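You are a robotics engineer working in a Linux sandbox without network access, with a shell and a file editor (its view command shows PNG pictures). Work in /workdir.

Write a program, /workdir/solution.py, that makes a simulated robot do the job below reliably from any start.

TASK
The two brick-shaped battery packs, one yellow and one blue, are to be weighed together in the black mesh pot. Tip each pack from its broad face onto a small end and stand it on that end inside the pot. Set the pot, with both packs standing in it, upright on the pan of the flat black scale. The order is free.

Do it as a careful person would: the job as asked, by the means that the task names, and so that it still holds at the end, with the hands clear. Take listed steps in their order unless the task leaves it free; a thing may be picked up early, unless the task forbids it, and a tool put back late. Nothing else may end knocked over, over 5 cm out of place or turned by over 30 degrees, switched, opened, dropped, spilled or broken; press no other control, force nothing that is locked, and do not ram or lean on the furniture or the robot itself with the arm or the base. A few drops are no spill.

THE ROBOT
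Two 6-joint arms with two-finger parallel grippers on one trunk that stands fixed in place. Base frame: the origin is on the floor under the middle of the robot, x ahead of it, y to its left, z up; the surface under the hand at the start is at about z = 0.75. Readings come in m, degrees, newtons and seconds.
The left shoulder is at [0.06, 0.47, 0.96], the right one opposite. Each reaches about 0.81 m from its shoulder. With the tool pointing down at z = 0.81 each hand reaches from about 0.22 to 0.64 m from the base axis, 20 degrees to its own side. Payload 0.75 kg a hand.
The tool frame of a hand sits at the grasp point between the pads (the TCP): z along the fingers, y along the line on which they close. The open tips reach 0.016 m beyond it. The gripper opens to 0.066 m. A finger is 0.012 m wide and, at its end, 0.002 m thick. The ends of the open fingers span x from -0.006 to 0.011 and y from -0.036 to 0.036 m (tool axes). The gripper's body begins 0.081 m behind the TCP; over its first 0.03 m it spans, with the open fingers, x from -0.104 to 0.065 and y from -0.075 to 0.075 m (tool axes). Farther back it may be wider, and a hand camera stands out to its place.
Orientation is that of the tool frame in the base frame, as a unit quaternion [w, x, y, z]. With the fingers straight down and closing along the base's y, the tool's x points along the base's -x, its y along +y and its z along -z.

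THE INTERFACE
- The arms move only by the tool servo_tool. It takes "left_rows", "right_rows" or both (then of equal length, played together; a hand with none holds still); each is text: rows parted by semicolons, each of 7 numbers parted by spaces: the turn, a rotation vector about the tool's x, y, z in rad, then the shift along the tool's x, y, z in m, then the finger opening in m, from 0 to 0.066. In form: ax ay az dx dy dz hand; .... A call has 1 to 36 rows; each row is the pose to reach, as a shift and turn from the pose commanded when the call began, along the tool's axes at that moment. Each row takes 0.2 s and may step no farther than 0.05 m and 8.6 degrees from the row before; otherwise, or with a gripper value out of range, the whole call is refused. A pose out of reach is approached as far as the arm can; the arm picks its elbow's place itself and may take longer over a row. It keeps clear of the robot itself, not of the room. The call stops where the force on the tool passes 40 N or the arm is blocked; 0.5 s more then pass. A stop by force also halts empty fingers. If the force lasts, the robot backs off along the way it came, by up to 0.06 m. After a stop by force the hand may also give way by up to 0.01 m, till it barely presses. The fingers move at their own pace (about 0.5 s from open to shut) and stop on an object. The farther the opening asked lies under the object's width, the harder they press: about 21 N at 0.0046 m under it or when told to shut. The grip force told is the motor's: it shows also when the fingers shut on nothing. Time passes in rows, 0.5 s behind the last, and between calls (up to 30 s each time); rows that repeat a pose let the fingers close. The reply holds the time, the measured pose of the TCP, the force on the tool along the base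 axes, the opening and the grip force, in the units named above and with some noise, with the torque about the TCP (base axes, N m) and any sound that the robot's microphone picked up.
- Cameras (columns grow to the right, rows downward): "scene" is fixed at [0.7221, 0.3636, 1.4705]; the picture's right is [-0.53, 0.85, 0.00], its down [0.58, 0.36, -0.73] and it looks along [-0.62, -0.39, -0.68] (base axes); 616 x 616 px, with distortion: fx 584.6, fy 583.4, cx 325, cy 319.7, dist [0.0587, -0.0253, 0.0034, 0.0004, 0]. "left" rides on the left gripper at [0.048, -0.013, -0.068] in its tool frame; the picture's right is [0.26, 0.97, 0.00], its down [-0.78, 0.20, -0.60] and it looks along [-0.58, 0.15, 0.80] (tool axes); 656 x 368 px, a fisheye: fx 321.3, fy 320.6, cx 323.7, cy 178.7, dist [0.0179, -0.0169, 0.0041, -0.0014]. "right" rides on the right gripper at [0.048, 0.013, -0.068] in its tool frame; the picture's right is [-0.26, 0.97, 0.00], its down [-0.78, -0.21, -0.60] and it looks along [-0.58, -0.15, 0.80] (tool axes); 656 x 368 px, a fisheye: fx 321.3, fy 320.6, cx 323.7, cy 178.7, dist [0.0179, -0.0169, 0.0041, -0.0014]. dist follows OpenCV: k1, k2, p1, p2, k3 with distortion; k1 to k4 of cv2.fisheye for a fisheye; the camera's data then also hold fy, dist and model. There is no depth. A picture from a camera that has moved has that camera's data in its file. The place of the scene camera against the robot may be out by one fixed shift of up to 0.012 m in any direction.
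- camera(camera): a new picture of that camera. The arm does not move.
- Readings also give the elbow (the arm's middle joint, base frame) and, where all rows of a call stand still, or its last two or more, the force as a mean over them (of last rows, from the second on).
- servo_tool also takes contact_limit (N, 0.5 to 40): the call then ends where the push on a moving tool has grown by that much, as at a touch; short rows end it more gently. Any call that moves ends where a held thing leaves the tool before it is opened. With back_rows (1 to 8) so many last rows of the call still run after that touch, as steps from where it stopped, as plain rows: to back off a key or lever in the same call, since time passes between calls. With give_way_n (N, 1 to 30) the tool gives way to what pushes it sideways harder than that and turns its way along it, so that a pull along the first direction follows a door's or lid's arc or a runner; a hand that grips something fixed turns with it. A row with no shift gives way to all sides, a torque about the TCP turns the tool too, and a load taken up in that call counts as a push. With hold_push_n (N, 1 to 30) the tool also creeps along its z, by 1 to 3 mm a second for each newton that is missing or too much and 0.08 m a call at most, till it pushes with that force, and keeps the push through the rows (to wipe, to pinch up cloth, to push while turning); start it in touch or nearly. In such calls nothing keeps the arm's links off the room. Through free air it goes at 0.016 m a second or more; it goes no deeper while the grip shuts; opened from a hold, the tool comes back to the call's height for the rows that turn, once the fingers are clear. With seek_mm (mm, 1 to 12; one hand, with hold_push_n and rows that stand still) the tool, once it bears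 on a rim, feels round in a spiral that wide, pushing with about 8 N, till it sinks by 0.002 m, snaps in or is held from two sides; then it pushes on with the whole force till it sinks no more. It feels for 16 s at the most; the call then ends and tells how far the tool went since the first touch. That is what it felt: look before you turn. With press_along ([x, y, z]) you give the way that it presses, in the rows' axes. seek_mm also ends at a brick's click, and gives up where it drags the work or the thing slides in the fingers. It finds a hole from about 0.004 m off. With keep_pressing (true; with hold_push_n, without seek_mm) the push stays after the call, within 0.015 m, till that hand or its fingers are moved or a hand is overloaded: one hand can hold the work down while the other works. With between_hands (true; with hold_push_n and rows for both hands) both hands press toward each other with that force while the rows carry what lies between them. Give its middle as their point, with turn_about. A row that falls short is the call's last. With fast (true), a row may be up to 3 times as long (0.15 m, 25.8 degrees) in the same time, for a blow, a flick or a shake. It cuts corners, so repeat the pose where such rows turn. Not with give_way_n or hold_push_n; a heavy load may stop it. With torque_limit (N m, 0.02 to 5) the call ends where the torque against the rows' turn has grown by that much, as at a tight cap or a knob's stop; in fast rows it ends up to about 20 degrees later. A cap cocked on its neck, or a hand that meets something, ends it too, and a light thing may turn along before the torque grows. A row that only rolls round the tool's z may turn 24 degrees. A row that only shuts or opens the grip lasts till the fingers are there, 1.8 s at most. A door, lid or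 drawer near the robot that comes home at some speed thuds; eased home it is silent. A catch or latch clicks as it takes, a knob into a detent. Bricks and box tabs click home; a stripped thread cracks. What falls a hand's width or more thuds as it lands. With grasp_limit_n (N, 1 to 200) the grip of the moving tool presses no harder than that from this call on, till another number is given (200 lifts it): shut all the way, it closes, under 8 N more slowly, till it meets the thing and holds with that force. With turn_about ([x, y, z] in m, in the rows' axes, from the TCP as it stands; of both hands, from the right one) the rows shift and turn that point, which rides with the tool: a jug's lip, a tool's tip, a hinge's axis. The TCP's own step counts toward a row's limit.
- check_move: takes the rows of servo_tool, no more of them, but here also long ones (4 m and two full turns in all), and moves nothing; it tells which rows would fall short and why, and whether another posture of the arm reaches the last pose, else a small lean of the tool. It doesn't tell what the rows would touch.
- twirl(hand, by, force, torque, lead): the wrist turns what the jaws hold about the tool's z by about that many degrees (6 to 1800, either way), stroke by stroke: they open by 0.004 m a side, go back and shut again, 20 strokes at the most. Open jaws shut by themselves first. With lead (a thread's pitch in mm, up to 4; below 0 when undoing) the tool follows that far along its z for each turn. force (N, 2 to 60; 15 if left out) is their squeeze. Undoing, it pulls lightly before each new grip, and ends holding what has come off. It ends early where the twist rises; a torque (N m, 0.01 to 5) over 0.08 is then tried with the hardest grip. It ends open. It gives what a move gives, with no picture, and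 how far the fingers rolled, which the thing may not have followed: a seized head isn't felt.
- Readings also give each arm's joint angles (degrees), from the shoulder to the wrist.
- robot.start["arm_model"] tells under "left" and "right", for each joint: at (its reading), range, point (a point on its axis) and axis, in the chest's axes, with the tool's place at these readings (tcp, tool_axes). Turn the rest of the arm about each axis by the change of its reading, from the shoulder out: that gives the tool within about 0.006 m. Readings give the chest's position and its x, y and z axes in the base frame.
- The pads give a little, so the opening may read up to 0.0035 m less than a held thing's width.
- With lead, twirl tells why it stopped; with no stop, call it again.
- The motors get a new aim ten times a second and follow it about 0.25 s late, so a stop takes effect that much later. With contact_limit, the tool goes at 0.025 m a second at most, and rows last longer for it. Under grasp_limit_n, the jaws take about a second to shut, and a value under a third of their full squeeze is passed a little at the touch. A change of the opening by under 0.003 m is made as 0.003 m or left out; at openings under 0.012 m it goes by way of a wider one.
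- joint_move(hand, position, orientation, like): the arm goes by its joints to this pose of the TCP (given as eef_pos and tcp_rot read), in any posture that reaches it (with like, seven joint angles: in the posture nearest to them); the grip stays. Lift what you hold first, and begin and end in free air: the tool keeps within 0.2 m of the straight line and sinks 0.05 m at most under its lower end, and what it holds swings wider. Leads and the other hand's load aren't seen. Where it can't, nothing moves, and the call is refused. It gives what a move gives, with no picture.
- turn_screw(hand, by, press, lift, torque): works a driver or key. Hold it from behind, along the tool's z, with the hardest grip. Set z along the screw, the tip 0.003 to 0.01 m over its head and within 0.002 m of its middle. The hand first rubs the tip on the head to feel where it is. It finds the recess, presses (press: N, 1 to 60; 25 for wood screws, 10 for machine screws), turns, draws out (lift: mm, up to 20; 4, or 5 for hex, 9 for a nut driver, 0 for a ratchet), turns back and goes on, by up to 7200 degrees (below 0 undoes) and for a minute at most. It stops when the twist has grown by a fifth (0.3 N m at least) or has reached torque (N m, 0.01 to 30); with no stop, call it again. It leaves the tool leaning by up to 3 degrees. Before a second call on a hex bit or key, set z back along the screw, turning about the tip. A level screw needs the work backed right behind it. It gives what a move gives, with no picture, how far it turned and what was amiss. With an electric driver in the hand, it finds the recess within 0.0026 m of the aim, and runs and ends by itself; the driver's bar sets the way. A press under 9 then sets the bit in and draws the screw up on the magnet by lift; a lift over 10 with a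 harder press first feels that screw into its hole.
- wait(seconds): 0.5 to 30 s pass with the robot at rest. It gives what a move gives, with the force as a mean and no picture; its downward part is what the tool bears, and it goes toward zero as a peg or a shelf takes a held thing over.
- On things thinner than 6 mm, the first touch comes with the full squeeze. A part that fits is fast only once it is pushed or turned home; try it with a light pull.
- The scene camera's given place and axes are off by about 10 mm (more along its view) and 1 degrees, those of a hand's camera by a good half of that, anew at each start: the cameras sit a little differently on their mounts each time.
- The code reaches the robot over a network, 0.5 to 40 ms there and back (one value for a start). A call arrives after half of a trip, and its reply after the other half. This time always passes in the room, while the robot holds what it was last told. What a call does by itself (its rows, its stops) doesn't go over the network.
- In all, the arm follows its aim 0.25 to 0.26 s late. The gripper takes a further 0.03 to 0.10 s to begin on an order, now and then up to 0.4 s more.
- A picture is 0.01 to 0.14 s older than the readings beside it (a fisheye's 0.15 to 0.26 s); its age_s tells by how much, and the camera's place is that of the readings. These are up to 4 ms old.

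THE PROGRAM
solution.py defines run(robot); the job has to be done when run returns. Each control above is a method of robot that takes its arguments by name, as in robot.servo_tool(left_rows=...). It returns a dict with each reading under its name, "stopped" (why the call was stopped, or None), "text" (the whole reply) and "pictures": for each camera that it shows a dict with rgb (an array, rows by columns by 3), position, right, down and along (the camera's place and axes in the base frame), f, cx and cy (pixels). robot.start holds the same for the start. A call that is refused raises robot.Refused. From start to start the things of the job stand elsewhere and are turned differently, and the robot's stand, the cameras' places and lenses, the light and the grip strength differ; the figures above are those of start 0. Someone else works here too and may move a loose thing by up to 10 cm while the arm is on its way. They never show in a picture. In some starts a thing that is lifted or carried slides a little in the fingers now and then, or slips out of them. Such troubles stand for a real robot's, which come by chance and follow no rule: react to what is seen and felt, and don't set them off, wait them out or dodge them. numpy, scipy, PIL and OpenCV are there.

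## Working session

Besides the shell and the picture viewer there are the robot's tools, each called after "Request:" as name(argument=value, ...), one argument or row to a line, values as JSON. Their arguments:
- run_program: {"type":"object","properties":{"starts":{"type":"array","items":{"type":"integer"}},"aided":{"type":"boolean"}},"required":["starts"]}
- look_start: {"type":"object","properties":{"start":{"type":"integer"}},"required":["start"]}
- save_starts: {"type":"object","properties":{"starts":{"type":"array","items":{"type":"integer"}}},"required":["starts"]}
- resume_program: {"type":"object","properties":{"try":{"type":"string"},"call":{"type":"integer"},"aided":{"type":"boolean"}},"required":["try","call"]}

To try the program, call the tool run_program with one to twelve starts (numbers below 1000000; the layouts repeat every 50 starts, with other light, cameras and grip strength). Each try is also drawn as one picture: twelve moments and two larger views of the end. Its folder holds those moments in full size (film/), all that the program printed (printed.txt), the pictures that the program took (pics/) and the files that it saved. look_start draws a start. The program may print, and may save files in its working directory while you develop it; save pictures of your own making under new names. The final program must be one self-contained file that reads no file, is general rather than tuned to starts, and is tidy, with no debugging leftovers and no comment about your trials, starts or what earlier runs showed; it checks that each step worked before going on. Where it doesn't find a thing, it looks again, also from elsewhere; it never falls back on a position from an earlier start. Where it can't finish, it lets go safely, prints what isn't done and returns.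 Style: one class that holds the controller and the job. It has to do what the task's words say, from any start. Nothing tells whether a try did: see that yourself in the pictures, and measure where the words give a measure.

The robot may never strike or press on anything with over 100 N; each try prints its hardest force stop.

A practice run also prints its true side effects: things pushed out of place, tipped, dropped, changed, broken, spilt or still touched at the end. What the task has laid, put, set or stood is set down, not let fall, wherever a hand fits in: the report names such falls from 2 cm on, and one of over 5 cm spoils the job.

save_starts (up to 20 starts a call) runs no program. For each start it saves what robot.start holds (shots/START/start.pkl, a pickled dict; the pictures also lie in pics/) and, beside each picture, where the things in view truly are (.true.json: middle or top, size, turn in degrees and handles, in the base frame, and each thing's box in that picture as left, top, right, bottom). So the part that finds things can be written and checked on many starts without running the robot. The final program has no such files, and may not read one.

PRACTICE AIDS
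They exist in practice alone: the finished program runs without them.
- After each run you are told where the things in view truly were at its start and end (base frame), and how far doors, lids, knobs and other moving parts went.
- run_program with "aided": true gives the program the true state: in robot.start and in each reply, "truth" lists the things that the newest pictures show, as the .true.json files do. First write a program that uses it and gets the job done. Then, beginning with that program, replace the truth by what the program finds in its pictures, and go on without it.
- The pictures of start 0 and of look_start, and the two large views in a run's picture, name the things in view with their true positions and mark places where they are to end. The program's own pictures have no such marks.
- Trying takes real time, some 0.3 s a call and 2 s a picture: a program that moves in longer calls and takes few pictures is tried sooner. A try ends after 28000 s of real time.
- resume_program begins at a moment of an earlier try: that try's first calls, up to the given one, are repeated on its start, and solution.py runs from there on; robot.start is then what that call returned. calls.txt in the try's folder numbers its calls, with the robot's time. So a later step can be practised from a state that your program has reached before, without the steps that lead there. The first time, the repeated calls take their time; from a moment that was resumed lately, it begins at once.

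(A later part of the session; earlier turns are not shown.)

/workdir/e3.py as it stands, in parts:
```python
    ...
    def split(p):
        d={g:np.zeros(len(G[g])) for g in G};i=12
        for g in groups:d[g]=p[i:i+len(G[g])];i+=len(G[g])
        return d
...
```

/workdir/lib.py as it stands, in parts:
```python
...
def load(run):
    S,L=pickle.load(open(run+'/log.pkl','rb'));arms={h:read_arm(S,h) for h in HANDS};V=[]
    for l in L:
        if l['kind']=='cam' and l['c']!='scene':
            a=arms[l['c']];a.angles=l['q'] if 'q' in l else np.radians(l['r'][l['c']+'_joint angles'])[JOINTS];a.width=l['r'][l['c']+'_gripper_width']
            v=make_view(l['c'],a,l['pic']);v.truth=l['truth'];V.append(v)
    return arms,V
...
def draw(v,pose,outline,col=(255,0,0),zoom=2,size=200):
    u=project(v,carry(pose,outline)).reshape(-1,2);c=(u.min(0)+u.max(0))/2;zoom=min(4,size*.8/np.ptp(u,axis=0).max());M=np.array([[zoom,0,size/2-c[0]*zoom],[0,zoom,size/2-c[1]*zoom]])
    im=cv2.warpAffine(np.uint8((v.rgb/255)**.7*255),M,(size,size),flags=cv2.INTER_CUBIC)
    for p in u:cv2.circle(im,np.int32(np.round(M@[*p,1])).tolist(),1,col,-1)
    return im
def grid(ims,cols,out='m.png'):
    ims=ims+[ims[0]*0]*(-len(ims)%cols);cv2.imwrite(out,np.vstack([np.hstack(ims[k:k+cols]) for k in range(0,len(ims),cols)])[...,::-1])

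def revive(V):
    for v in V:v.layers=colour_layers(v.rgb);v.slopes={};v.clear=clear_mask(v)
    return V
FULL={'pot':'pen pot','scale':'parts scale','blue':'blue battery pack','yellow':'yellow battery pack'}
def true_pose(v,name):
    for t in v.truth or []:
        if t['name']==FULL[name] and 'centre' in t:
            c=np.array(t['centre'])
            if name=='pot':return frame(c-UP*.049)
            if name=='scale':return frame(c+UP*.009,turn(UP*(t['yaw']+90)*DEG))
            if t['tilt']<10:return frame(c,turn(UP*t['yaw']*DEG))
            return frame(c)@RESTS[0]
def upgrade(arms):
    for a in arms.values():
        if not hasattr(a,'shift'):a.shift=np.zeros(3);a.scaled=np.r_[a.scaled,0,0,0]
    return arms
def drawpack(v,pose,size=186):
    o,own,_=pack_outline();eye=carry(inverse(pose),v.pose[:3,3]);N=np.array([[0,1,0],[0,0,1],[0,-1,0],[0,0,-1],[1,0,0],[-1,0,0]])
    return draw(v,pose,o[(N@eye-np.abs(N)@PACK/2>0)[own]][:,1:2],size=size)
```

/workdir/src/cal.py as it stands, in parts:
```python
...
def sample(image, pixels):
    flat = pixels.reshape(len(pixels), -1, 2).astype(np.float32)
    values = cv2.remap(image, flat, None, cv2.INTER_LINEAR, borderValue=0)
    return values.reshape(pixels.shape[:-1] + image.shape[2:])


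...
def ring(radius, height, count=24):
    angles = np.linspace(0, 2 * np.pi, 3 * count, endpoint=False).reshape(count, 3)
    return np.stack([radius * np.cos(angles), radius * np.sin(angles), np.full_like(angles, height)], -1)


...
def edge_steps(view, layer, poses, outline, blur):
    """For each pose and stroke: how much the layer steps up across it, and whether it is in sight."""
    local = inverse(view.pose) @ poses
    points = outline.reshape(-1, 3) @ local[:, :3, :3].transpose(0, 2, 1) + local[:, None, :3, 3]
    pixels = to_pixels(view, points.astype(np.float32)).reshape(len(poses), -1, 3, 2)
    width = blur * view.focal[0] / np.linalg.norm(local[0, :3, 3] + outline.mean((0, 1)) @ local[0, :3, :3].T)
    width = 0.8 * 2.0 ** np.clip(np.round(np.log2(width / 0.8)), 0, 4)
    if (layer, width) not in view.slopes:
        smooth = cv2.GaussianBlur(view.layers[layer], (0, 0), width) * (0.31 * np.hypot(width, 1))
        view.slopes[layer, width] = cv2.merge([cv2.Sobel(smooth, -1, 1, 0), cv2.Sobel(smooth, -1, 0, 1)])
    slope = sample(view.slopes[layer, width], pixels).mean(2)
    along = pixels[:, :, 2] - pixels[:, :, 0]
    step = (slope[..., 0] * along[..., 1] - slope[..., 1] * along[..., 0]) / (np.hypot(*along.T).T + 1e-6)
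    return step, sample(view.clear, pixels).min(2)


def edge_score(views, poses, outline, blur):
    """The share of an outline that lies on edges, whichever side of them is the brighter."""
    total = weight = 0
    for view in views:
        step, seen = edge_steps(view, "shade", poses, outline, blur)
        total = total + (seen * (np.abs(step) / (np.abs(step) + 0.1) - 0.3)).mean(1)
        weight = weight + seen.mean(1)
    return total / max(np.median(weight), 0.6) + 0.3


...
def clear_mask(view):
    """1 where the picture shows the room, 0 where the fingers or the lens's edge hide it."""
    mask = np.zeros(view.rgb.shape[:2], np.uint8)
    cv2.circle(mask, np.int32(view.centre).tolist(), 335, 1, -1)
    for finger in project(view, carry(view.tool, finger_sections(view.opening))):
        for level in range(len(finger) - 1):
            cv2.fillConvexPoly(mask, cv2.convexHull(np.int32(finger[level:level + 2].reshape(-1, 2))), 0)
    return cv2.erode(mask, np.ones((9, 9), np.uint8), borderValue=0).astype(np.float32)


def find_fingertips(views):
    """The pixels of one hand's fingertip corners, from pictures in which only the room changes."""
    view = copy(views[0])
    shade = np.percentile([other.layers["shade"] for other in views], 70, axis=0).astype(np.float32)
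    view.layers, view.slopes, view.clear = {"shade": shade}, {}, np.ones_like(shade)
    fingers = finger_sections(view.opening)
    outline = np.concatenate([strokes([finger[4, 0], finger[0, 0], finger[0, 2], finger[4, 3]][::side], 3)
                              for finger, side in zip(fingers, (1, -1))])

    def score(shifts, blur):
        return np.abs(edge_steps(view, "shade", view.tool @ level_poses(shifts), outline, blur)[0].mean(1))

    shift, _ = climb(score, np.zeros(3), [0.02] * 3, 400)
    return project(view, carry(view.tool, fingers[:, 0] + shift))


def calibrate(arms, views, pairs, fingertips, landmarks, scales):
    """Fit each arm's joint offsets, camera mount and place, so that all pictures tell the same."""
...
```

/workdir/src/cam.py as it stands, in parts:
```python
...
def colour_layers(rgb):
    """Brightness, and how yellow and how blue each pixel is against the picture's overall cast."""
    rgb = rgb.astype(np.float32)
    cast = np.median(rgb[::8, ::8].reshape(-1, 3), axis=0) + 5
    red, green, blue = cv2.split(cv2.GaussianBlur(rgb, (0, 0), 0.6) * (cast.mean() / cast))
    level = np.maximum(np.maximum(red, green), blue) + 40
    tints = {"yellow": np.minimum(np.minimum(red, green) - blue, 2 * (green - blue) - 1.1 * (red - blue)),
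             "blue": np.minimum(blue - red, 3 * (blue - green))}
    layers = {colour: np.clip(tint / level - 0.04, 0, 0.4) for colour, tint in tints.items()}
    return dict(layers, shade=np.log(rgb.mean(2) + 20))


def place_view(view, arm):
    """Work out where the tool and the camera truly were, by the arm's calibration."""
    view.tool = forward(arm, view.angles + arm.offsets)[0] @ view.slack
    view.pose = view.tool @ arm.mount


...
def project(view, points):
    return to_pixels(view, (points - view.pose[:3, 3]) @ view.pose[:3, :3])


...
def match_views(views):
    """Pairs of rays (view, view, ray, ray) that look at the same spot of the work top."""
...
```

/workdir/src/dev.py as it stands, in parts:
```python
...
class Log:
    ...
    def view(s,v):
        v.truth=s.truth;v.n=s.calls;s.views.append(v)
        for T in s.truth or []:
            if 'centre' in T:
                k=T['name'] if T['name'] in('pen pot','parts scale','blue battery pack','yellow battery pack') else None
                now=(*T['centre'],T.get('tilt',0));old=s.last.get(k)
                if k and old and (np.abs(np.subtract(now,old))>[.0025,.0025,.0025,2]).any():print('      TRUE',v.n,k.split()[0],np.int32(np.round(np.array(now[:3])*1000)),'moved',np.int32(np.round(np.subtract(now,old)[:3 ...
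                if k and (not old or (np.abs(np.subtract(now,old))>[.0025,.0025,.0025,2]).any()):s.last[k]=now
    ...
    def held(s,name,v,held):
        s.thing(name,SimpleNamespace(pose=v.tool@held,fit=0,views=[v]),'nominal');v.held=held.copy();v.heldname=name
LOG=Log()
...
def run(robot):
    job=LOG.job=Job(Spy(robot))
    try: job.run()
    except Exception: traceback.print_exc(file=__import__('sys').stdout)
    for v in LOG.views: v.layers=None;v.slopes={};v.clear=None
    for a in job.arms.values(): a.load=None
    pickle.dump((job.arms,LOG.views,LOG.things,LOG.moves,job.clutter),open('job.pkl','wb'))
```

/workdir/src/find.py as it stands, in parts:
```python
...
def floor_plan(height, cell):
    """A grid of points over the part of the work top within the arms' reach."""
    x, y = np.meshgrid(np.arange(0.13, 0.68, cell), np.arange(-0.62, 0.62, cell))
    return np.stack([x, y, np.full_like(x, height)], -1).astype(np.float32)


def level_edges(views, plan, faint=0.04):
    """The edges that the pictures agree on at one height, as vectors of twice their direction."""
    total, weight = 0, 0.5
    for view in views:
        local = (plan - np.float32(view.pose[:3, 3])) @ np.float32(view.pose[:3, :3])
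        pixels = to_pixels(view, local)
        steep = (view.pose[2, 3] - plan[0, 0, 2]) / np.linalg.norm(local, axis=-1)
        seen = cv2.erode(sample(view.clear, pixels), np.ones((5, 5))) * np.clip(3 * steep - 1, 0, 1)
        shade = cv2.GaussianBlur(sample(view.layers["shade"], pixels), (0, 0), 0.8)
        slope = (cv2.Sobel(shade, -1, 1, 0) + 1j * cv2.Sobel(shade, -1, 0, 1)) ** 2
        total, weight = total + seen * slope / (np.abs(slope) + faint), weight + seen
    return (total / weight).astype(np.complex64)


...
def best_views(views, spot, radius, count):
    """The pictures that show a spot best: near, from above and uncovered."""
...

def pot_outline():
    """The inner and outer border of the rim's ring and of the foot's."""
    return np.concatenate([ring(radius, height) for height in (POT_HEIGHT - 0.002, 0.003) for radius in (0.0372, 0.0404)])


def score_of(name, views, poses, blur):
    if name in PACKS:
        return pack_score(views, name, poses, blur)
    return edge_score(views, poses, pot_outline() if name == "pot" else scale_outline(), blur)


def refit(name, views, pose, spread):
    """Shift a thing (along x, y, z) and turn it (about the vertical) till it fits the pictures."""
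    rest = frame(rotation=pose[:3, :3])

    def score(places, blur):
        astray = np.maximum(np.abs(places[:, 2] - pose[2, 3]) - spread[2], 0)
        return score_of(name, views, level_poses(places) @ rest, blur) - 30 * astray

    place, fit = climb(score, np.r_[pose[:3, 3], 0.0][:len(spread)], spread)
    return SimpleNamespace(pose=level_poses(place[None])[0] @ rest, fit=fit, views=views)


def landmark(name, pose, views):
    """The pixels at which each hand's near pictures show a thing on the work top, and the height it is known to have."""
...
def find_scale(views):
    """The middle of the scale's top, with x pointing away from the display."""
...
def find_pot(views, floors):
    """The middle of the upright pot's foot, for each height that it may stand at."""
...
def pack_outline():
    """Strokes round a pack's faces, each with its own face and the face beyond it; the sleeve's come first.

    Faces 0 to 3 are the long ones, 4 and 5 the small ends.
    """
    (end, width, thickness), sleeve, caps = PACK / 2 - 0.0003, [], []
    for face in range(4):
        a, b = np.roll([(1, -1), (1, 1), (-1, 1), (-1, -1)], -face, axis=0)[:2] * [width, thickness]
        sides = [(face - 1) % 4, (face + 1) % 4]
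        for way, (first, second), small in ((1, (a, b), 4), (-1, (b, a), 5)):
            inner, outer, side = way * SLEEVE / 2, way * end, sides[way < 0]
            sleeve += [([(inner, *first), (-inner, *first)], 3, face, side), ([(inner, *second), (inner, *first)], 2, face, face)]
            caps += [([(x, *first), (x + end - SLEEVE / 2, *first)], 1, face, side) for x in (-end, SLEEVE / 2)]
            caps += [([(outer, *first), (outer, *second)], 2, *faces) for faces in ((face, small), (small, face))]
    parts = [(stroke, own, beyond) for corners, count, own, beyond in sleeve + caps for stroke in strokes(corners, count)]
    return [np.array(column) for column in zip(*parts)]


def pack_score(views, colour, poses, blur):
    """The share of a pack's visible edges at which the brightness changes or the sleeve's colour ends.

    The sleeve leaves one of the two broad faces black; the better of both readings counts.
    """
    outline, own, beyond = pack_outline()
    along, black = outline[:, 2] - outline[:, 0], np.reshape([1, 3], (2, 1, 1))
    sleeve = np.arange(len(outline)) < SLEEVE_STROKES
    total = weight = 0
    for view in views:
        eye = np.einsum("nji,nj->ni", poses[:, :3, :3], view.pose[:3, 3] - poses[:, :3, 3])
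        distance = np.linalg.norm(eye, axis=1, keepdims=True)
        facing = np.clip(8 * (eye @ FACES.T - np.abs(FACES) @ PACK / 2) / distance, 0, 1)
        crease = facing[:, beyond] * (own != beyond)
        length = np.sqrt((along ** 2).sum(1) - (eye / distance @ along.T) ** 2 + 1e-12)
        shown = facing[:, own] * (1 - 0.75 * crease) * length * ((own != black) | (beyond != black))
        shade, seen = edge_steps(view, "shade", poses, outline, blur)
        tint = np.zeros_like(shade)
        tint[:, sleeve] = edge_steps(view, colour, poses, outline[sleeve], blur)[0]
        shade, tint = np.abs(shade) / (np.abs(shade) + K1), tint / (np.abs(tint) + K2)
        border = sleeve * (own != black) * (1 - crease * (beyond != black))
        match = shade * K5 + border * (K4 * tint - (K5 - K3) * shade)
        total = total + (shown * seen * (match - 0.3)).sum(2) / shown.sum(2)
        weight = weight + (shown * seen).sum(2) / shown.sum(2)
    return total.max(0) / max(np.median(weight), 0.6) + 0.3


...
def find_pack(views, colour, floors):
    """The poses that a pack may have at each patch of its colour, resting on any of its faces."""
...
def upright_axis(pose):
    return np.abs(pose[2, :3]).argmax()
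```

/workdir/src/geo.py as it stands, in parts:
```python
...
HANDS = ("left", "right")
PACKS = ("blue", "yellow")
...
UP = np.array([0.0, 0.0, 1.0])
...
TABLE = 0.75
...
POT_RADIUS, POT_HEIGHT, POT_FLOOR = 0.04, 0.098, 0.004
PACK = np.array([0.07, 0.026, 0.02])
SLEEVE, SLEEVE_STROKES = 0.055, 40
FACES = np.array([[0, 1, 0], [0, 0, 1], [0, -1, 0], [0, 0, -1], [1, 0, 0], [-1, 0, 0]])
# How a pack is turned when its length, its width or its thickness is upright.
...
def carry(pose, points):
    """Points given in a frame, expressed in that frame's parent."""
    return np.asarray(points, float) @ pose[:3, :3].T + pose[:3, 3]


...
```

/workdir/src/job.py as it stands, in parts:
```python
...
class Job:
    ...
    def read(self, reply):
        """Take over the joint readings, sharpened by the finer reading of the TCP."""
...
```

```bash
cd /workdir; free -m; ls runs/015*; tail -3 runs/015_start0/calls.txt | cut -c1-300; cat /sys/fs/cgroup/memory.max /sys/fs/cgroup/memory.events /sys/fs/cgroup/memory.peak 2>/dev/null; grep -v '^   home' runs/015_start1/printed.txt | cut -c1-150 | head -120
```

```text
               total        used        free      shared  buff/cache   available
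Mem:            3984         323        3588          13         293        3661
Swap:              0           0           0
runs/015_start0:
calls.txt
film
film.png
pics
printed.txt
solution.py

runs/015_start1:
calls.txt
film
film.png
job.pkl
pics
printed.txt
solution.py

runs/015_start2:
pics
printed.txt
solution.py

runs/015_start3:
pics
printed.txt
solution.py
125 252.5 s servo_tool
126 263.3 s servo_tool
127 263.5 s camera
  #84 t134 find [] scale [ 346 -121  768] up 2 fit 0.77 err [-3.7 -1.6  0.4] tilt 0
  #84 t134 find [0.45] pot [387  52 752] up 2 fit 0.63 err [-3.2 -1.3  2.8] tilt 0
  #84 t134 find [0.6  0.45] blue [369 207 761] up 2 fit 0.76 err [-3.3 -1.3  1.3] tilt 0
  #84 t134 find [0.54 0.46] yellow [ 348 -355  761] up 2 fit 0.72 err [-4.  -1.2  1.5] tilt 0
calibrated 8354
  #84 t134 found scale [ 346 -121  767] up 2 fit 0.77 err [-3.2 -1.6 -0.5] tilt 0
  #84 t134 found pot [388  52 751] up 2 fit 0.63 err [-2.5 -1.8  1.1] tilt 0
  #84 t134 found blue [369 207 760] up 2 fit 0.76 err [-3.2 -1.7  0.4] tilt 0
  #84 t134 found yellow [ 348 -355  760] up 2 fit 0.72 err [-4.  -1.1  0.8] tilt 0
   plan pot ('right', 1.39, array([ 0.36, -0.12,  0.77]), 340, 20)
  #86 t169 confirm pot [387  52 752] up 2 fit 0.64 err [-3.9 -1.8  2.9] tilt 0
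   gripped 0.0038
   text time_s: 179.3
left_eef_pos: [0.2804, 0.4392, 0.9898]
left_tcp_rot: [-0.086, 0.002, 0.996, -0.008]
left_contact_force: [0.9, -0.2, 1.5]
left_moment: [0.02, 0.15, -0.01]
left_gripper_width: 0.0659
left_grasp_force: 0.2
left_joint angles: [6.2, -17.5, 0.0, 122.5, 2.0, 84.8, 5.6]
left_elbow: [0.0272, 0. ... bow: [0.1769, -0.29, 1.1779]
right joints allow a turn about the tool's z of: [120.0, -220.0]
chest position: [0.0001, -0.0, 0.9601]
chest axes: [[1.0, 0.0, 0.0], [0.0, 1.0, 0.0], [0.0, 0.0, 1.0]]
stopped in row 6 (right hand): the held thing left the tool; the commanded pose is now the measured one
Setback: stopped in row 6 (right hand): the held thing left the tool; the commanded pose is now the measured one
      TRUE 97 pen [393  30 799] moved [  2 -24   0] tilt 0
  #99 t190 confirm pot [377  18 747] up 2 fit 0.38 err [-15.8 -11.3  -2.8] tilt 0
  #99 t190 find [0.5] pot [391  28 750] up 2 fit 0.63 err [-1.5 -1.4  0.1] tilt 0
   plan pot ('right', 0.88, array([ 0.36, -0.12,  0.77]), 80, 10)
  #102 t199 confirm pot [391  29 749] up 2 fit 0.67 err [-1.6 -0.1 -0.6] tilt 0
   gripped 0.0022
      TRUE 108 pen [ 366 -121  838] moved [ -27 -151   39] tilt 0
  #108 t210 nominal pot [ 365 -120  788] up 2 fit 0.00 err [-0.9  0.7 -0.1] tilt 0
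   slide pot [ 1.7   0.08 -1.09] [ 0.15 -0.91  0.76] 0.59 [0.5]
  #108 t210 held pot [ 364 -121  789] up 2 fit 0.59 err [-1.3 -1.2  0.7] tilt 0
   set 0.002 [ 0.29 -1.08 -0.07] 0.0022
   set 0.005 [-0.76 -1.41  0.04] 0.0022
      TRUE 113 pen [ 366 -121  817] moved [  0   0 -21] tilt 0
  #119 t225 confirm pot [ 363 -122  770] up 2 fit 0.70 err [-2.7 -1.9  3. ] tilt 0
  #119 t225 confirm scale [ 347 -122  768] up 2 fit 0.56 err [-2.8 -2.   0.6] tilt 0
   plan blue ('left', 7.35, array([0.28, 0.02, 0.75]), 240, 60)
   plan blue ('left', 6.27, array([0.33, 0.25, 0.75]), 20, -15)
  #122 t235 confirm blue [369 207 760] up 2 fit 0.74 err [-3.3 -1.5  0. ] tilt 0
   gripped 0.0251
   text time_s: 248.9
left_eef_pos: [0.387, 0.2043, 0.8227]
left_tcp_rot: [-0.205, -0.198, 0.944, -0.163]
left_contact_force: [-1.4, 1.1, -0.8]
left_moment: [-0.11, -0.03, 0.08]
left_gripper_width: 0.0
left_grasp_force: 26.2
left_joint angles: [25.6, 30.7, 0.0, 99.3, 33.6, 62.7, 30.1]
left_elbow: [0.2439, 0 ... lbow: [0.0248, -0.4729, 1.264]
left joints allow a turn about the tool's z of: [200.0, -140.0]
chest position: [0.0001, -0.0, 0.9601]
chest axes: [[1.0, 0.0, 0.0], [0.0, 1.0, 0.0], [0.0, 0.0, 1.0]]
stopped in row 6 (left hand): the held thing left the tool; the commanded pose is now the measured one
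Setback: stopped in row 6 (left hand): the held thing left the tool; the commanded pose is now the measured one
      TRUE 132 blue [393 216 760] moved [20  7  0] tilt 0
  #134 t265 confirm blue [372 198 758] up 2 fit 0.40 err [-20.6 -17.   -1.9] tilt 0
  #134 t265 find [0.56 0.5 ] blue [389 214 760] up 2 fit 0.76 err [-3.9 -1.7  0.4] tilt 0
   plan blue ('left', 7.39, array([0.28, 0.02, 0.75]), 240, 60)
   plan blue ('left', 6.3, array([0.37, 0.28, 0.75]), 40, -15)
  #136 t274 confirm blue [389 214 759] up 2 fit 0.75 err [-4.  -1.7 -0.1] tilt 0
   gripped 0.0251
      TRUE 142 blue [285  20 804] moved [-108 -196   44] tilt 94
  #142 t288 nominal blue [282  19 807] up 0 fit 0.00 err [-3.  -0.4  3.5] tilt 94
   slide blue [ 1.94 -0.09  3.6 ] [-1.25 -5.05  0.65] 0.72 [0.44]
  #142 t288 held blue [280  16 803] up 0 fit 0.72 err [-4.4 -3.2 -0.2] tilt 94
   set 0.002 [-1.68  1.4  -2.86] 0.0251
      TRUE 145 blue [283  18 786] moved [ -2  -2 -18] tilt 94
      TRUE 149 blue [282  15 785] moved [-1 -3 -1] tilt 90
  #151 t304 confirm blue [277  13 783] up 0 fit 0.75 err [-4.1 -1.3 -1.6] tilt 90
   plan blue ('right', 0.21, array([ 0.38, -0.13,  0.77]), 139, -14)
  #154 t320 confirm blue [278  14 781] up 0 fit 0.74 err [-3.4 -0.6 -4. ] tilt 90
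   gripped 0.0192
      TRUE 163 blue [ 381 -132  927] moved [  99 -147  142] tilt 89
  #163 t337 nominal blue [ 376 -133  923] up 0 fit 0.00 err [-4.1 -1.4 -3.2] tilt 89
   slide blue [ 1.24 -0.8  -1.05] [0.78 0.53 1.08] 0.61 [0.32]
  #163 t337 held blue [ 378 -133  925] up 0 fit 0.61 err [-2.4 -1.2 -1.9] tilt 89
  #163 t337 confirm pot [ 365 -124  766] up 2 fit 0.48 err [-0.3 -3.4 -1.4] tilt 0
Setback: the pot isn't where it was
   set 0.002 [-1.31 -2.34  0.19] 0.0189
   set 0.005 [-1.58 -2.81  0.67] 0.0189
      TRUE 168 blue [284  18 785] moved [ -97  150 -142] tilt 90
  #174 t358 confirm pot [ 363 -122  770] up 2 fit 0.73 err [-2.1 -1.4  2.8] tilt 0
  #174 t358 confirm blue [279  18 781] up 0 fit 0.78 err [-4.2  1.  -4. ] tilt 90
   plan blue ('right', 0.28, array([ 0.38, -0.13,  0.77]), 139, -14)
  #176 t362 confirm blue [279  17 781] up 0 fit 0.74 err [-4.  -0.9 -4. ] tilt 90
   gripped 0.0192
      TRUE 182 blue [ 380 -131  931] moved [  96 -149  146] tilt 89
  #182 t375 nominal blue [ 376 -133  924] up 0 fit 0.00 err [-3.5 -2.2 -6.2] tilt 89
   slide blue [ 1.41 -0.06 -2.2 ] [-0.82  8.04  0.14] 0.47 [0.37]
  #182 t375 held blue [ 379 -136  927] up 0 fit 0.47 err [-0.2 -5.6 -3.6] tilt 89
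  #182 t375 confirm pot [ 361 -122  768] up 2 fit 0.43 err [-4.9 -1.9  0.4] tilt 0
Setback: the pot isn't where it was
   set 0.002 [-0.88  0.1   2.6 ] 0.0192
   set 0.005 [-2.46 -0.91  3.64] 0.0189
   set 0.008 [-2.54 -1.04  3.85] 0.0189
      TRUE 189 blue [286  19 785] moved [ -94  150 -146] tilt 90
  #195 t398 confirm pot [ 364 -122  770] up 2 fit 0.70 err [-2.  -1.4  2.9] tilt 0
  #195 t398 confirm blue [282  20 781] up 0 fit 0.77 err [-3.7  1.2 -4. ] tilt 90
   plan blue ('right', 0.19, array([ 0.35, -0.11,  0.77]), -41, -14)
  #198 t408 confirm blue [284  18 781] up 0 fit 0.71 err [-1.4 -0.6 -3.8] tilt 90
   gripped 0.0189
      TRUE 207 blue [ 354 -110  924] moved [  68 -129  139] tilt 91
  #207 t454 nominal blue [ 351 -110  920] up 0 fit 0.00 err [-2.6 -0.6 -3.6] tilt 91
   slide blue [ 0.01 -0.06 -1.64] [0.47 0.76 0.01] 0.67 [0.56]
  #207 t454 held blue [ 351 -110  921] up 0 fit 0.67 err [-2.8 -0.9 -2. ] tilt 91
  #207 t454 confirm pot [ 359 -119  767] up 2 fit 0.49 err [-6.3  1.5 -0. ] tilt 0
Setback: the pot isn't where it was
   set 0.002 [-0.54 -1.84  0.61] 0.0189
   set 0.005 [-0.45 -1.96  0.82] 0.0189
      TRUE 216 blue [288  21 785] moved [ -66  131 -139] tilt 90
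  #222 t479 confirm pot [ 363 -121  770] up 2 fit 0.68 err [-3.  -0.3  3. ] tilt 0
  #222 t479 confirm blue [290  20 784] up 0 fit 0.30 err [ 2.7 -0.7 -0.8] tilt 90
  #224 t483 confirm blue [286  20 781] up 0 fit 0.70 err [-1.8 -0.3 -3.9] tilt 90
   plan blue ('right', 0.31, array([ 0.38, -0.13,  0.77]), 139, -14)
  #226 t491 confirm blue [284  21 781] up 0 fit 0.75 err [-3.6  0.2 -3.9] tilt 90
```

```bash
cd /workdir; dmesg 2>/dev/null | tail -5; wc runs/015_start{2,3}/printed.txt; ls runs/015_start2/pics | wc -l; ls runs/015_start3/pics | wc -l; ls -la runs/015_start1/job.pkl; du -sh runs; df -h . | tail -1; cat > e8.py <<'E'
exec(open('lib.py').read())
arms,V,T,M,C=pickle.load(open('runs/015_start1/job.pkl','rb'));ims=[]
for tag,name,pose,fit,ns in T:
    if tag=='confirm' and name=='pot' and ns[0] in (119,163,182,207,313,331):
        v=[v for v in V if v.n==ns[0]][0];im=np.uint8((v.rgb/255)**.7*255)
        for p in project(v,carry(pose,pot_outline()[:,1])):cv2.circle(im,np.int32(np.round(p)).tolist(),1,(255,0,0),-1)
        ims.append(im)
grid(ims,2)
E
python e8.py
```

```text
   87  1112  5463 runs/015_start2/printed.txt
   89  1142  5663 runs/015_start3/printed.txt
  176  2254 11126 total
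172
174
-rw-r--r-- 1 agent agent 84284513 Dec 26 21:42 runs/015_start1/job.pkl
2.0G	runs
/dev/vda        252G  3.5G   78G   5% /
```

View /workdir/m.png

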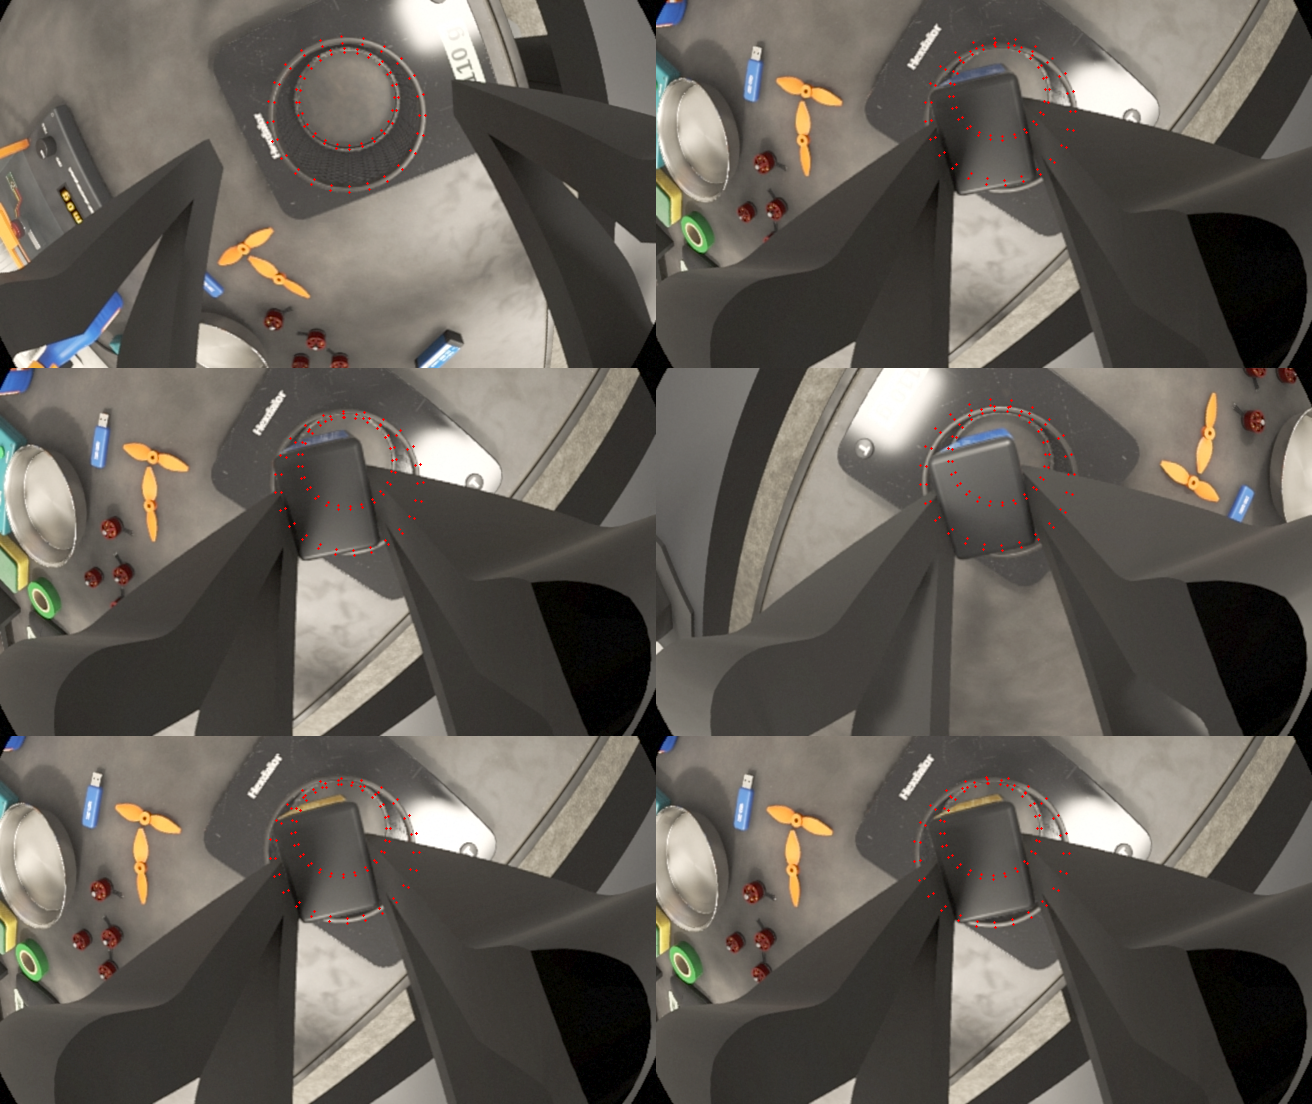

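```bash
cd /workdir; cat > e8.py <<'E'
exec(open('lib.py').read())
arms,V,T,M,C=pickle.load(open('runs/015_start1/job.pkl','rb'));ims=[]
for tag,name,pose,fit,ns in T:
    if tag=='held' and name in PACKS and ns[0] in (142,163,207,292,313) or tag=='confirm' and ns[0]==151:
        v=[v for v in V if v.n==ns[0]][0];ims.append(drawpack(v,pose,430))
grid(ims,3)
E
sed -i 's/zoom=min(4,/zoom=min(6,/' lib.py; python e8.py; cut -c1-150 runs/015_start2/printed.txt | grep -v '^   home' | tail -50 | grep -E 'Setback|plan|TRUE|grip'; cut -c1-150 runs/015_start3/printed.txt | tail -3
```

```text
   gripped 0.004
      TRUE 112 pen [ 367 -121  830] moved [  67 -160   31] tilt 1
      TRUE 115 pen [ 369 -119  817] moved [  2   2 -13] tilt 0
   plan blue ('left', 7.76, array([0.28, 0.02, 0.75]), 240, 60)
   plan blue ('left', 6.72, array([0.4 , 0.31, 0.75]), 260, -15)
   gripped 0.025
      TRUE 131 blue [280  21 807] moved [ -21 -321   47] tilt 90
      TRUE 136 blue [279  19 785] moved [ -1  -2 -22] tilt 90
   plan blue ('right', 0.17, array([ 0.36, -0.11,  0.78]), -42, -14)
   gripped 0.0192
      TRUE 151 blue [ 356 -109  927] moved [  77 -128  142] tilt 89
      TRUE 161 blue [ 355 -103  807] moved [  -1    6 -120] tilt 90
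      TRUE 165 pen [ 368 -116  817] moved [-1  3  0] tilt 0
   plan yellow ('right', 1.04, array([ 0.44, -0.42,  0.75]), 280, 60)
   gripped 0.025
      TRUE 175 yellow [ 437 -418  805] moved [91  0 45] tilt 90
      TRUE 179 yellow [ 440 -418  785] moved [  3   0 -20] tilt 90
   plan yellow ('right', 0.41, array([ 0.38, -0.13,  0.78]), 141, -14)
   gripped 0.019
      TRUE 192 blue [ 429 -136  924] moved [  97 -155  139] tilt 90
  #192 t404 nominal blue [ 422 -135  922] up 0 fit 0.00 err [-6.8  0.5 -1.3] tilt 90
```

View /workdir/m.png

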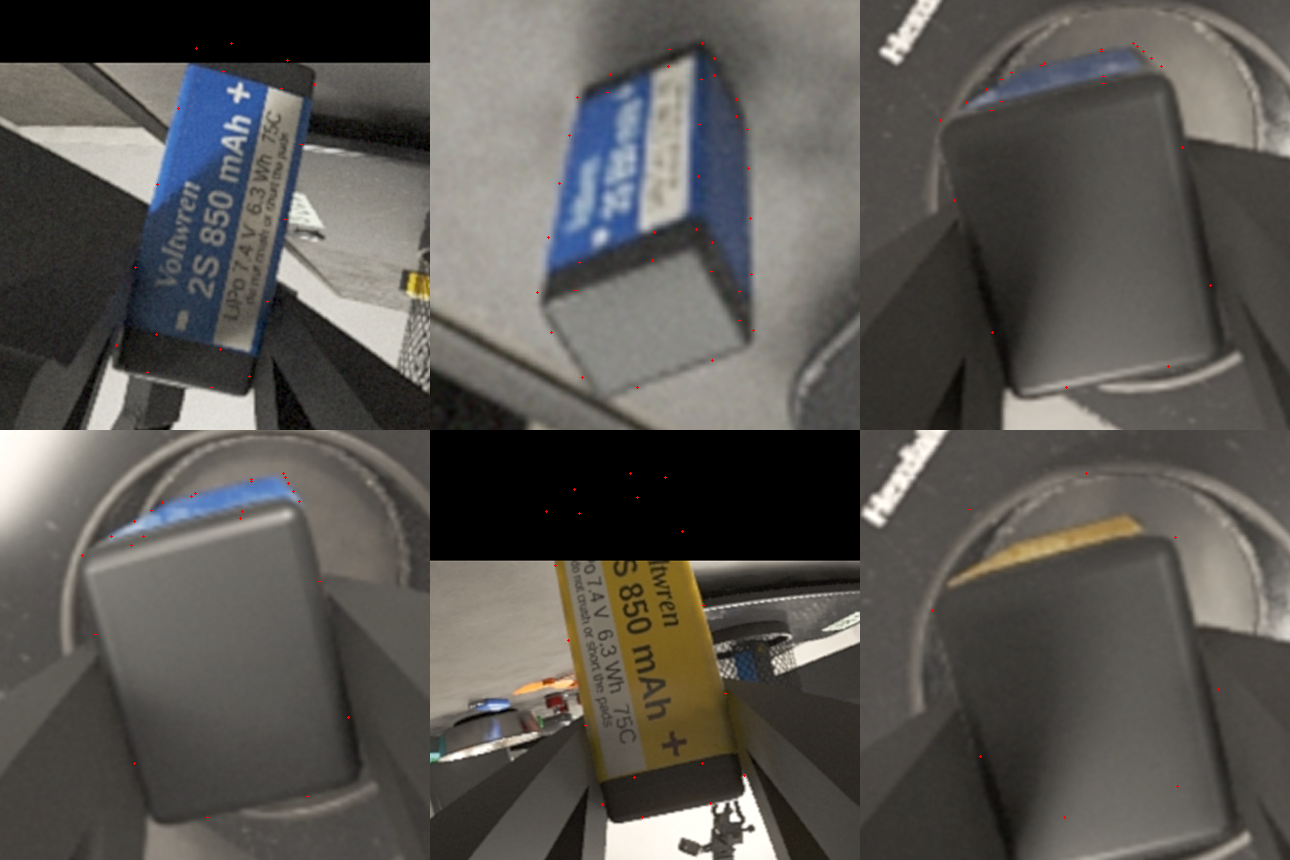

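```bash
cd /workdir; cat > ed.py <<'E'
def sub(f,a,b):
    s=open(f).read();assert s.count(a)>=1,(f,a);open(f,'w').write(s.replace(a,b))
def between(f,a,b,new):
    s=open(f).read();i=s.index(a);j=s.index(b,i);open(f,'w').write(s[:i]+new+s[j:])
G,M,C,F,J,D=['/workdir/src/%s.py'%n for n in 'geo cam cal find job dev'.split()]
E
cat > e9.py <<'E'
exec(open('lib.py').read())
import resource
def mem(t):print(t,resource.getrusage(0).ru_maxrss//1024,'MB %.0fs'%time.process_time())
mem('start');arms,V,P,tips=pickle.load(open(f'runs/014_start0/cal.pkl','rb'));upgrade(arms);mem('load');revive(V);mem('layers')
tips={h:find_fingertips([v for v in V if v.hand==h]) for h in HANDS};mem('tips');P=match_views(V);mem('match')
calibrate(arms,V,P,tips,[],(1.5,1));mem('cal')
for name in FULL:
    f=find_scale(V) if name=='scale' else find_pot(V,(TABLE,TABLE+.018)) if name=='pot' else find_pack(V,name,lambda *a:[TABLE])
    f.sort(key=lambda t:-t.fit);landmark(name,f[0].pose,V);mem(name+' %.2f'%f[0].fit)
E
python e9.py | tr '\n' ';'; echo
python - <<'E'
exec(open('/workdir/ed.py').read())
sub(M,'''    return dict(layers, shade=np.log(rgb.mean(2) + 20))''','''    return {name: np.float16(layer) for name, layer in dict(layers, shade=np.log(rgb.mean(2) / 100 + 0.2)).items()}''')
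sub(C,'''    values = cv2.remap(image, flat, None, cv2.INTER_LINEAR, borderValue=0)
    return values.reshape(pixels.shape[:-1] + image.shape[2:])''','''    values = cv2.remap(image, flat, None, cv2.INTER_LINEAR, borderValue=0)
    return np.float32(values).reshape(pixels.shape[:-1] + image.shape[2:])''')
sub(C,"cv2.GaussianBlur(view.layers[layer], (0, 0), width)","cv2.GaussianBlur(np.float32(view.layers[layer]), (0, 0), width)")
sub(C,", borderValue=0).astype(np.float32)",", borderValue=0)")
sub(C,'''shade = np.percentile([other.layers["shade"] for other in views], 70, axis=0).astype(np.float32)
    view.layers, view.slopes, view.clear = {"shade": shade}, {}, np.ones_like(shade)''','''shade = np.sort([other.layers["shade"] for other in views], axis=0)[int(0.7 * len(views))]
    view.layers, view.slopes = {"shade": shade}, {}''')
sub(F,'sample(view.layers["shade"], pixels)','sample(np.float32(view.layers["shade"]), pixels)')
sub(F,'''[:len(spread)], spread)
    return Simple''','''[:len(spread)], spread)
    for view in views:
        view.slopes.clear()
    return Simple''')
sub(D,"v.n=s.calls;s.views.append(v)","v.n=s.calls;c=copy(v);c.layers=c.clear=None;c.slopes={};s.views.append(c)")
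sub(D,"v.held=held.copy();v.heldname=name","s.views[-1].held=held.copy();s.views[-1].heldname=name")
sub(D,"for v in LOG.views: v.layers=None;v.slopes={};v.clear=None","for v in LOG.views: place_view(v,job.arms[v.hand])\n    print('peak MB',__import__('resource').getrusage(0).ru_maxrss//1024)")
E
python e9.py | tr '\n' ';'
```

```text
start 92 MB 1s;load 131 MB 1s;layers 350 MB 1s;tips 401 MB 2s;match 425 MB 12s;cal 426 MB 13s;pot 0.75 433 MB 17s;scale 0.78 499 MB 19s;blue 0.72 680 MB 21s;yellow 0.69 791 MB 22s;
start 91 MB 1s;load 131 MB 1s;layers 253 MB 1s;tips 288 MB 1s;match 320 MB 13s;cal 320 MB 15s;pot 0.78 320 MB 19s;scale 0.78 325 MB 21s;blue 0.72 351 MB 24s;yellow 0.69 351 MB 26s;
```

```bash
cd /workdir; python - <<'E'
exec(open('/workdir/ed.py').read())
sub(C,'''    """For each pose and stroke: how much the layer steps up across it, and whether it is in sight."""''','''    """For each pose and stroke: how much the layer steps up across it, whether it is in sight and how long it looks."""''')
sub(C,'''    step = (slope[..., 0] * along[..., 1] - slope[..., 1] * along[..., 0]) / (np.hypot(*along.T).T + 1e-6)
    return step, sample(view.clear, pixels).min(2)''','''    length = np.hypot(*along.T).T + 1e-6
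    step = (slope[..., 0] * along[..., 1] - slope[..., 1] * along[..., 0]) / length
    return step, sample(view.clear, pixels).min(2), length''')
sub(C,'step, seen = edge_steps','step, seen, _ = edge_steps')
sub(F,'''        length = np.sqrt((along ** 2).sum(1) - (eye / distance @ along.T) ** 2 + 1e-12)
        shown = facing[:, own] * (1 - 0.75 * crease) * length * ((own != black) | (beyond != black))
        shade, seen = edge_steps(view, "shade", poses, outline, blur)
''','''        shade, seen, length = edge_steps(view, "shade", poses, outline, blur)
        shown = facing[:, own] * (1 - 0.75 * crease) * length * ((own != black) | (beyond != black))
''')
sub(F,'''    along, black = outline[:, 2] - outline[:, 0], np.reshape([1, 3], (2, 1, 1))
    sleeve = np.arange(len(outline)) < SLEEVE_STROKES
''','''    black, sleeve = np.reshape([1, 3], (2, 1, 1)), np.arange(len(outline)) < SLEEVE_STROKES
''')
between(F,"    (end, width, thickness), sleeve, caps","    parts = [","""    sleeve, caps = [], []
    for face, (way, small) in itertools.product(range(4), ((1, 4), (-1, 5))):
        corners, side = np.roll([(1, -1), (1, 1), (-1, 1), (-1, -1)], -face, axis=0)[:2][::way], (face - way) % 4
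        (end, first, second), (tip, start, stop) = ((way * half[0], *corners * half[1:]) for half in (SLEEVE, CAPS))
        sleeve += [([(end, *first), (-end, *first)], 3, face, side), ([(end, *second), (end, *first)], 2, face, face)]
        caps += [([(sign * end, *start), (sign * tip, *start)], 1, face, side) for sign in (-1, 1)]
        caps += [([(tip, *start), (tip, *stop)], 3, *faces) for faces in ((face, small), (small, face))]
""")
sub(G,"SLEEVE, SLEEVE_STROKES = 0.055, 40\n","""# Half the size of a pack's coloured sleeve, and of its black body within the rounded edges.
SLEEVE, CAPS = np.array([0.0275, 0.0127, 0.0097]), np.array([0.0347, 0.0127, 0.0097])
SLEEVE_STROKES = 40
""")
sub(F,'''def pot_outline():
    """The inner and outer border of the rim's ring and of the foot's."""
    return np.concatenate([ring(radius, height) for height in (POT_HEIGHT - 0.002, 0.003) for radius in (0.0372, 0.0404)])''','''def pot_outline():
    """The inner and outer border of the rim's ring and of the foot's."""
    return np.concatenate([ring(radius, height) for radius, height in POT_RINGS])''')
sub(G,"PACK = np","POT_RINGS = [(0.0372, 0.096), (0.0404, 0.096), (0.0372, 0.003), (0.0404, 0.003)]\nPACK = np")
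E
cat > e10.py <<'E'
exec(open('lib.py').read())
S={'pack':[],'pot':[]}
for run in ('014_start0','014_start5','014_start14','015_start1'):
    if run<'015':arms,V,P,tips=pickle.load(open(f'runs/{run}/cal.pkl','rb'));upgrade(arms)
    else:V=pickle.load(open(f'runs/{run}/job.pkl','rb'))[1][:56]
    revive(V)
    for name in ('pot',*PACKS):
        tp=next(p for p in (true_pose(v,name) for v in V) if p is not None)
        for h in HANDS:
            near=best_views([v for v in V if v.hand==h and np.linalg.norm(v.pose[:3,3]-tp[:3,3])<.3],tp[:3,3]+UP*.05*(name=='pot'),.03,6)
            if len(near)>3:
                r=refit(name,near,tp,[.008,.008,.006,.05]);S['pot' if name=='pot' else 'pack'].append([name,near,r.pose,tp])
def total(kind):return np.mean([score_of(n,v,p[None],.0003)[0] for n,v,p,_ in S[kind]])
for it in range(2):
  for kind,arrs in (('pack',[(SLEEVE,i) for i in range(3)]+[(CAPS,i) for i in range(3)]),('pot',None)):
    if kind=='pot':POT_RINGS=np.array(POT_RINGS);arrs=[(POT_RINGS,(i,j)) for i in range(4) for j in range(2)]
    for a,i in arrs:
        x=a[i];ds=np.arange(-8,9)*(.0002 if kind=='pack' or i[1]==0 else .0004);sc=[]
        for d in ds:a[i]=x+d;pack_outline.cache_clear();sc.append(total(kind))
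        a[i]=x+ds[np.argmax(sc)];pack_outline.cache_clear()
    for e in S[kind]:e[2]=refit(e[0],e[1],e[2],[.002,.002,.003,.03]).pose
    print(kind,total(kind),np.array([e[2][2,3]-e[3][2,3] for e in S[kind]])*1000)
  print(SLEEVE*1000,CAPS*1000,POT_RINGS.ravel()*1000)
E
python e10.py
```

```text
pack 0.721023283808802 [-1.93 -1.38  0.9   1.08  0.88  0.67]
pot 0.7754814 [0.45 2.23 1.36]
[27.3 12.9  9.3] [34.7 12.7  9.5] [38.2 94.8 40.4 95.2 38.2  2.6 40.4  4.6]
pack 0.7225170745151951 [-1.91 -1.22  0.91  1.22  0.52  0.68]
pot 0.77467877 [0.45 2.24 1.37]
[27.3 13.1  9.1] [34.7 12.7  9.3] [38.2 94.8 40.4 95.2 38.2  2.6 40.4  4.6]
```

```bash
cd /workdir; cat > e11.py <<'E'
exec(open('lib.py').read())
D=[]
for run in sys.argv[1:]:
    arms,V,T,M,C=pickle.load(open(f'runs/{run}/job.pkl','rb'));done=set()
    for tag,name,pose,fit,ns in T:
        if tag=='confirm' and name!='scale' and fit>.55 and (name,ns[0]) not in done:
            done.add((name,ns[0]));v=revive([next(v for v in V if v.n==ns[0])])[0];tp=true_pose(v,name)
            if tp is not None:D.append((name,v,pose,tp,'pot' if name=='pot' else 'stand' if upright_axis(pose)==0 else 'lie'))
    del V
def ev(kinds):
    for k in kinds:
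        R=[(refit(n,[v],p,[.002,.002,.007,.05][:3 if k=='pot' else 4]),tp) for n,v,p,tp,kk in D if kk==k]
        z=np.array([r.pose[2,3]-tp[2,3] for r,tp in R])*1000;print('  ',k,len(R),'z %.1f +- %.1f'%(z.mean(),z.std()),'fit %.3f min %.2f'%(np.mean([r.fit for r,_ in R]),min(r.fit for r,_ in R)))
for rings in ([(37.2,96),(40.4,96),(37.2,3),(40.4,3)],[(38,96.4),(40.5,96.4),(38,4),(40.5,5)],[(38,96.4),(40.8,96.4),(37.5,4),(40.8,4)],[(38,96.6),(41,96.6),(38,4),(41,3)]):
    POT_RINGS=np.array(rings)/1000;print(rings);ev(['pot'])
for s,c in (((27.5,12.7,9.7),(34.7,12.7,9.7)),((27.3,12.9,9.4),(34.7,12.7,9.4)),((27.3,12.6,9.5),(34.5,12.4,9.4)),((27.3,12.4,9.4),(34.4,12.2,9.2))):
    SLEEVE,CAPS=np.array([s,c])/1000;pack_outline.cache_clear();print(s,c);ev(['lie','stand'])
E
python e11.py 015_start1
```

```text
[(37.2, 96), (40.4, 96), (37.2, 3), (40.4, 3)]
   pot 10 z 3.3 +- 1.2 fit 0.680 min 0.55
[(38, 96.4), (40.5, 96.4), (38, 4), (40.5, 5)]
   pot 10 z 1.5 +- 1.2 fit 0.706 min 0.58
[(38, 96.4), (40.8, 96.4), (37.5, 4), (40.8, 4)]
   pot 10 z 1.0 +- 1.7 fit 0.682 min 0.56
[(38, 96.6), (41, 96.6), (38, 4), (41, 3)]
   pot 10 z 0.0 +- 1.1 fit 0.694 min 0.57
(27.5, 12.7, 9.7) (34.7, 12.7, 9.7)
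   lie 3 z -0.3 +- 0.4 fit 0.730 min 0.70
   stand 16 z -4.4 +- 2.0 fit 0.730 min 0.66
(27.3, 12.9, 9.4) (34.7, 12.7, 9.4)
   lie 3 z 0.1 +- 0.3 fit 0.766 min 0.75
   stand 16 z -3.5 +- 1.9 fit 0.731 min 0.67
(27.3, 12.6, 9.5) (34.5, 12.4, 9.4)
   lie 3 z 0.9 +- 0.5 fit 0.720 min 0.68
   stand 16 z -2.2 +- 1.5 fit 0.731 min 0.66
(27.3, 12.4, 9.4) (34.4, 12.2, 9.2)
   lie 3 z 3.3 +- 2.0 fit 0.697 min 0.68
   stand 16 z -1.1 +- 1.9 fit 0.732 min 0.67
```

```bash
cd /workdir; python - <<'E'
exec(open('/workdir/ed.py').read())
between(G,'POT_RINGS =','PACK = np','POT_RINGS = [(0.038, 0.0965), (0.0407, 0.0965), (0.038, 0.004), (0.0407, 0.0045)]\n')
between(G,'SLEEVE, CAPS =','SLEEVE_STR','SLEEVE, CAPS = np.array([0.0273, 0.0129, 0.0094]), np.array([0.0345, 0.0123, 0.0092])\n')
E
cat > d4.py <<'E'
exec(open('lib.py').read())
ims=[]
for run in sys.argv[1:]:
    arms,V,T,M,C=pickle.load(open(f'runs/{run}/job.pkl','rb'))
    plan=floor_plan(TABLE+.005,.002);tot=0;w=1e-3
    for v in V[:56]:
        v.clear=clear_mask(v);px=project(v,plan);s=sample(v.clear,px)*np.clip(3*(v.pose[2,3]-TABLE)/np.linalg.norm(plan-v.pose[:3,3],axis=-1)-1.5,0,1)**3
        tot=tot+sample(v.rgb,px)*s[...,None];w=w+s
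    im=np.uint8((tot/w[...,None]/255)**.7*255)
    c=C[(np.int32((plan[...,1]+.8)/.004),np.int32(plan[...,0]/.004))]>0
    im2=im.copy();im2[c,0]=np.minimum(im2[c,0].astype(int)+70,255)
    ims+=[cv2.resize(np.rot90(im2[::-1],1)[:,::-1].copy(),None,fx=1+(len(sys.argv)<3),fy=1+(len(sys.argv)<3))]
grid(ims,min(2,len(ims)))
E
python d4.py 015_start1
```

```text
(no output)
```

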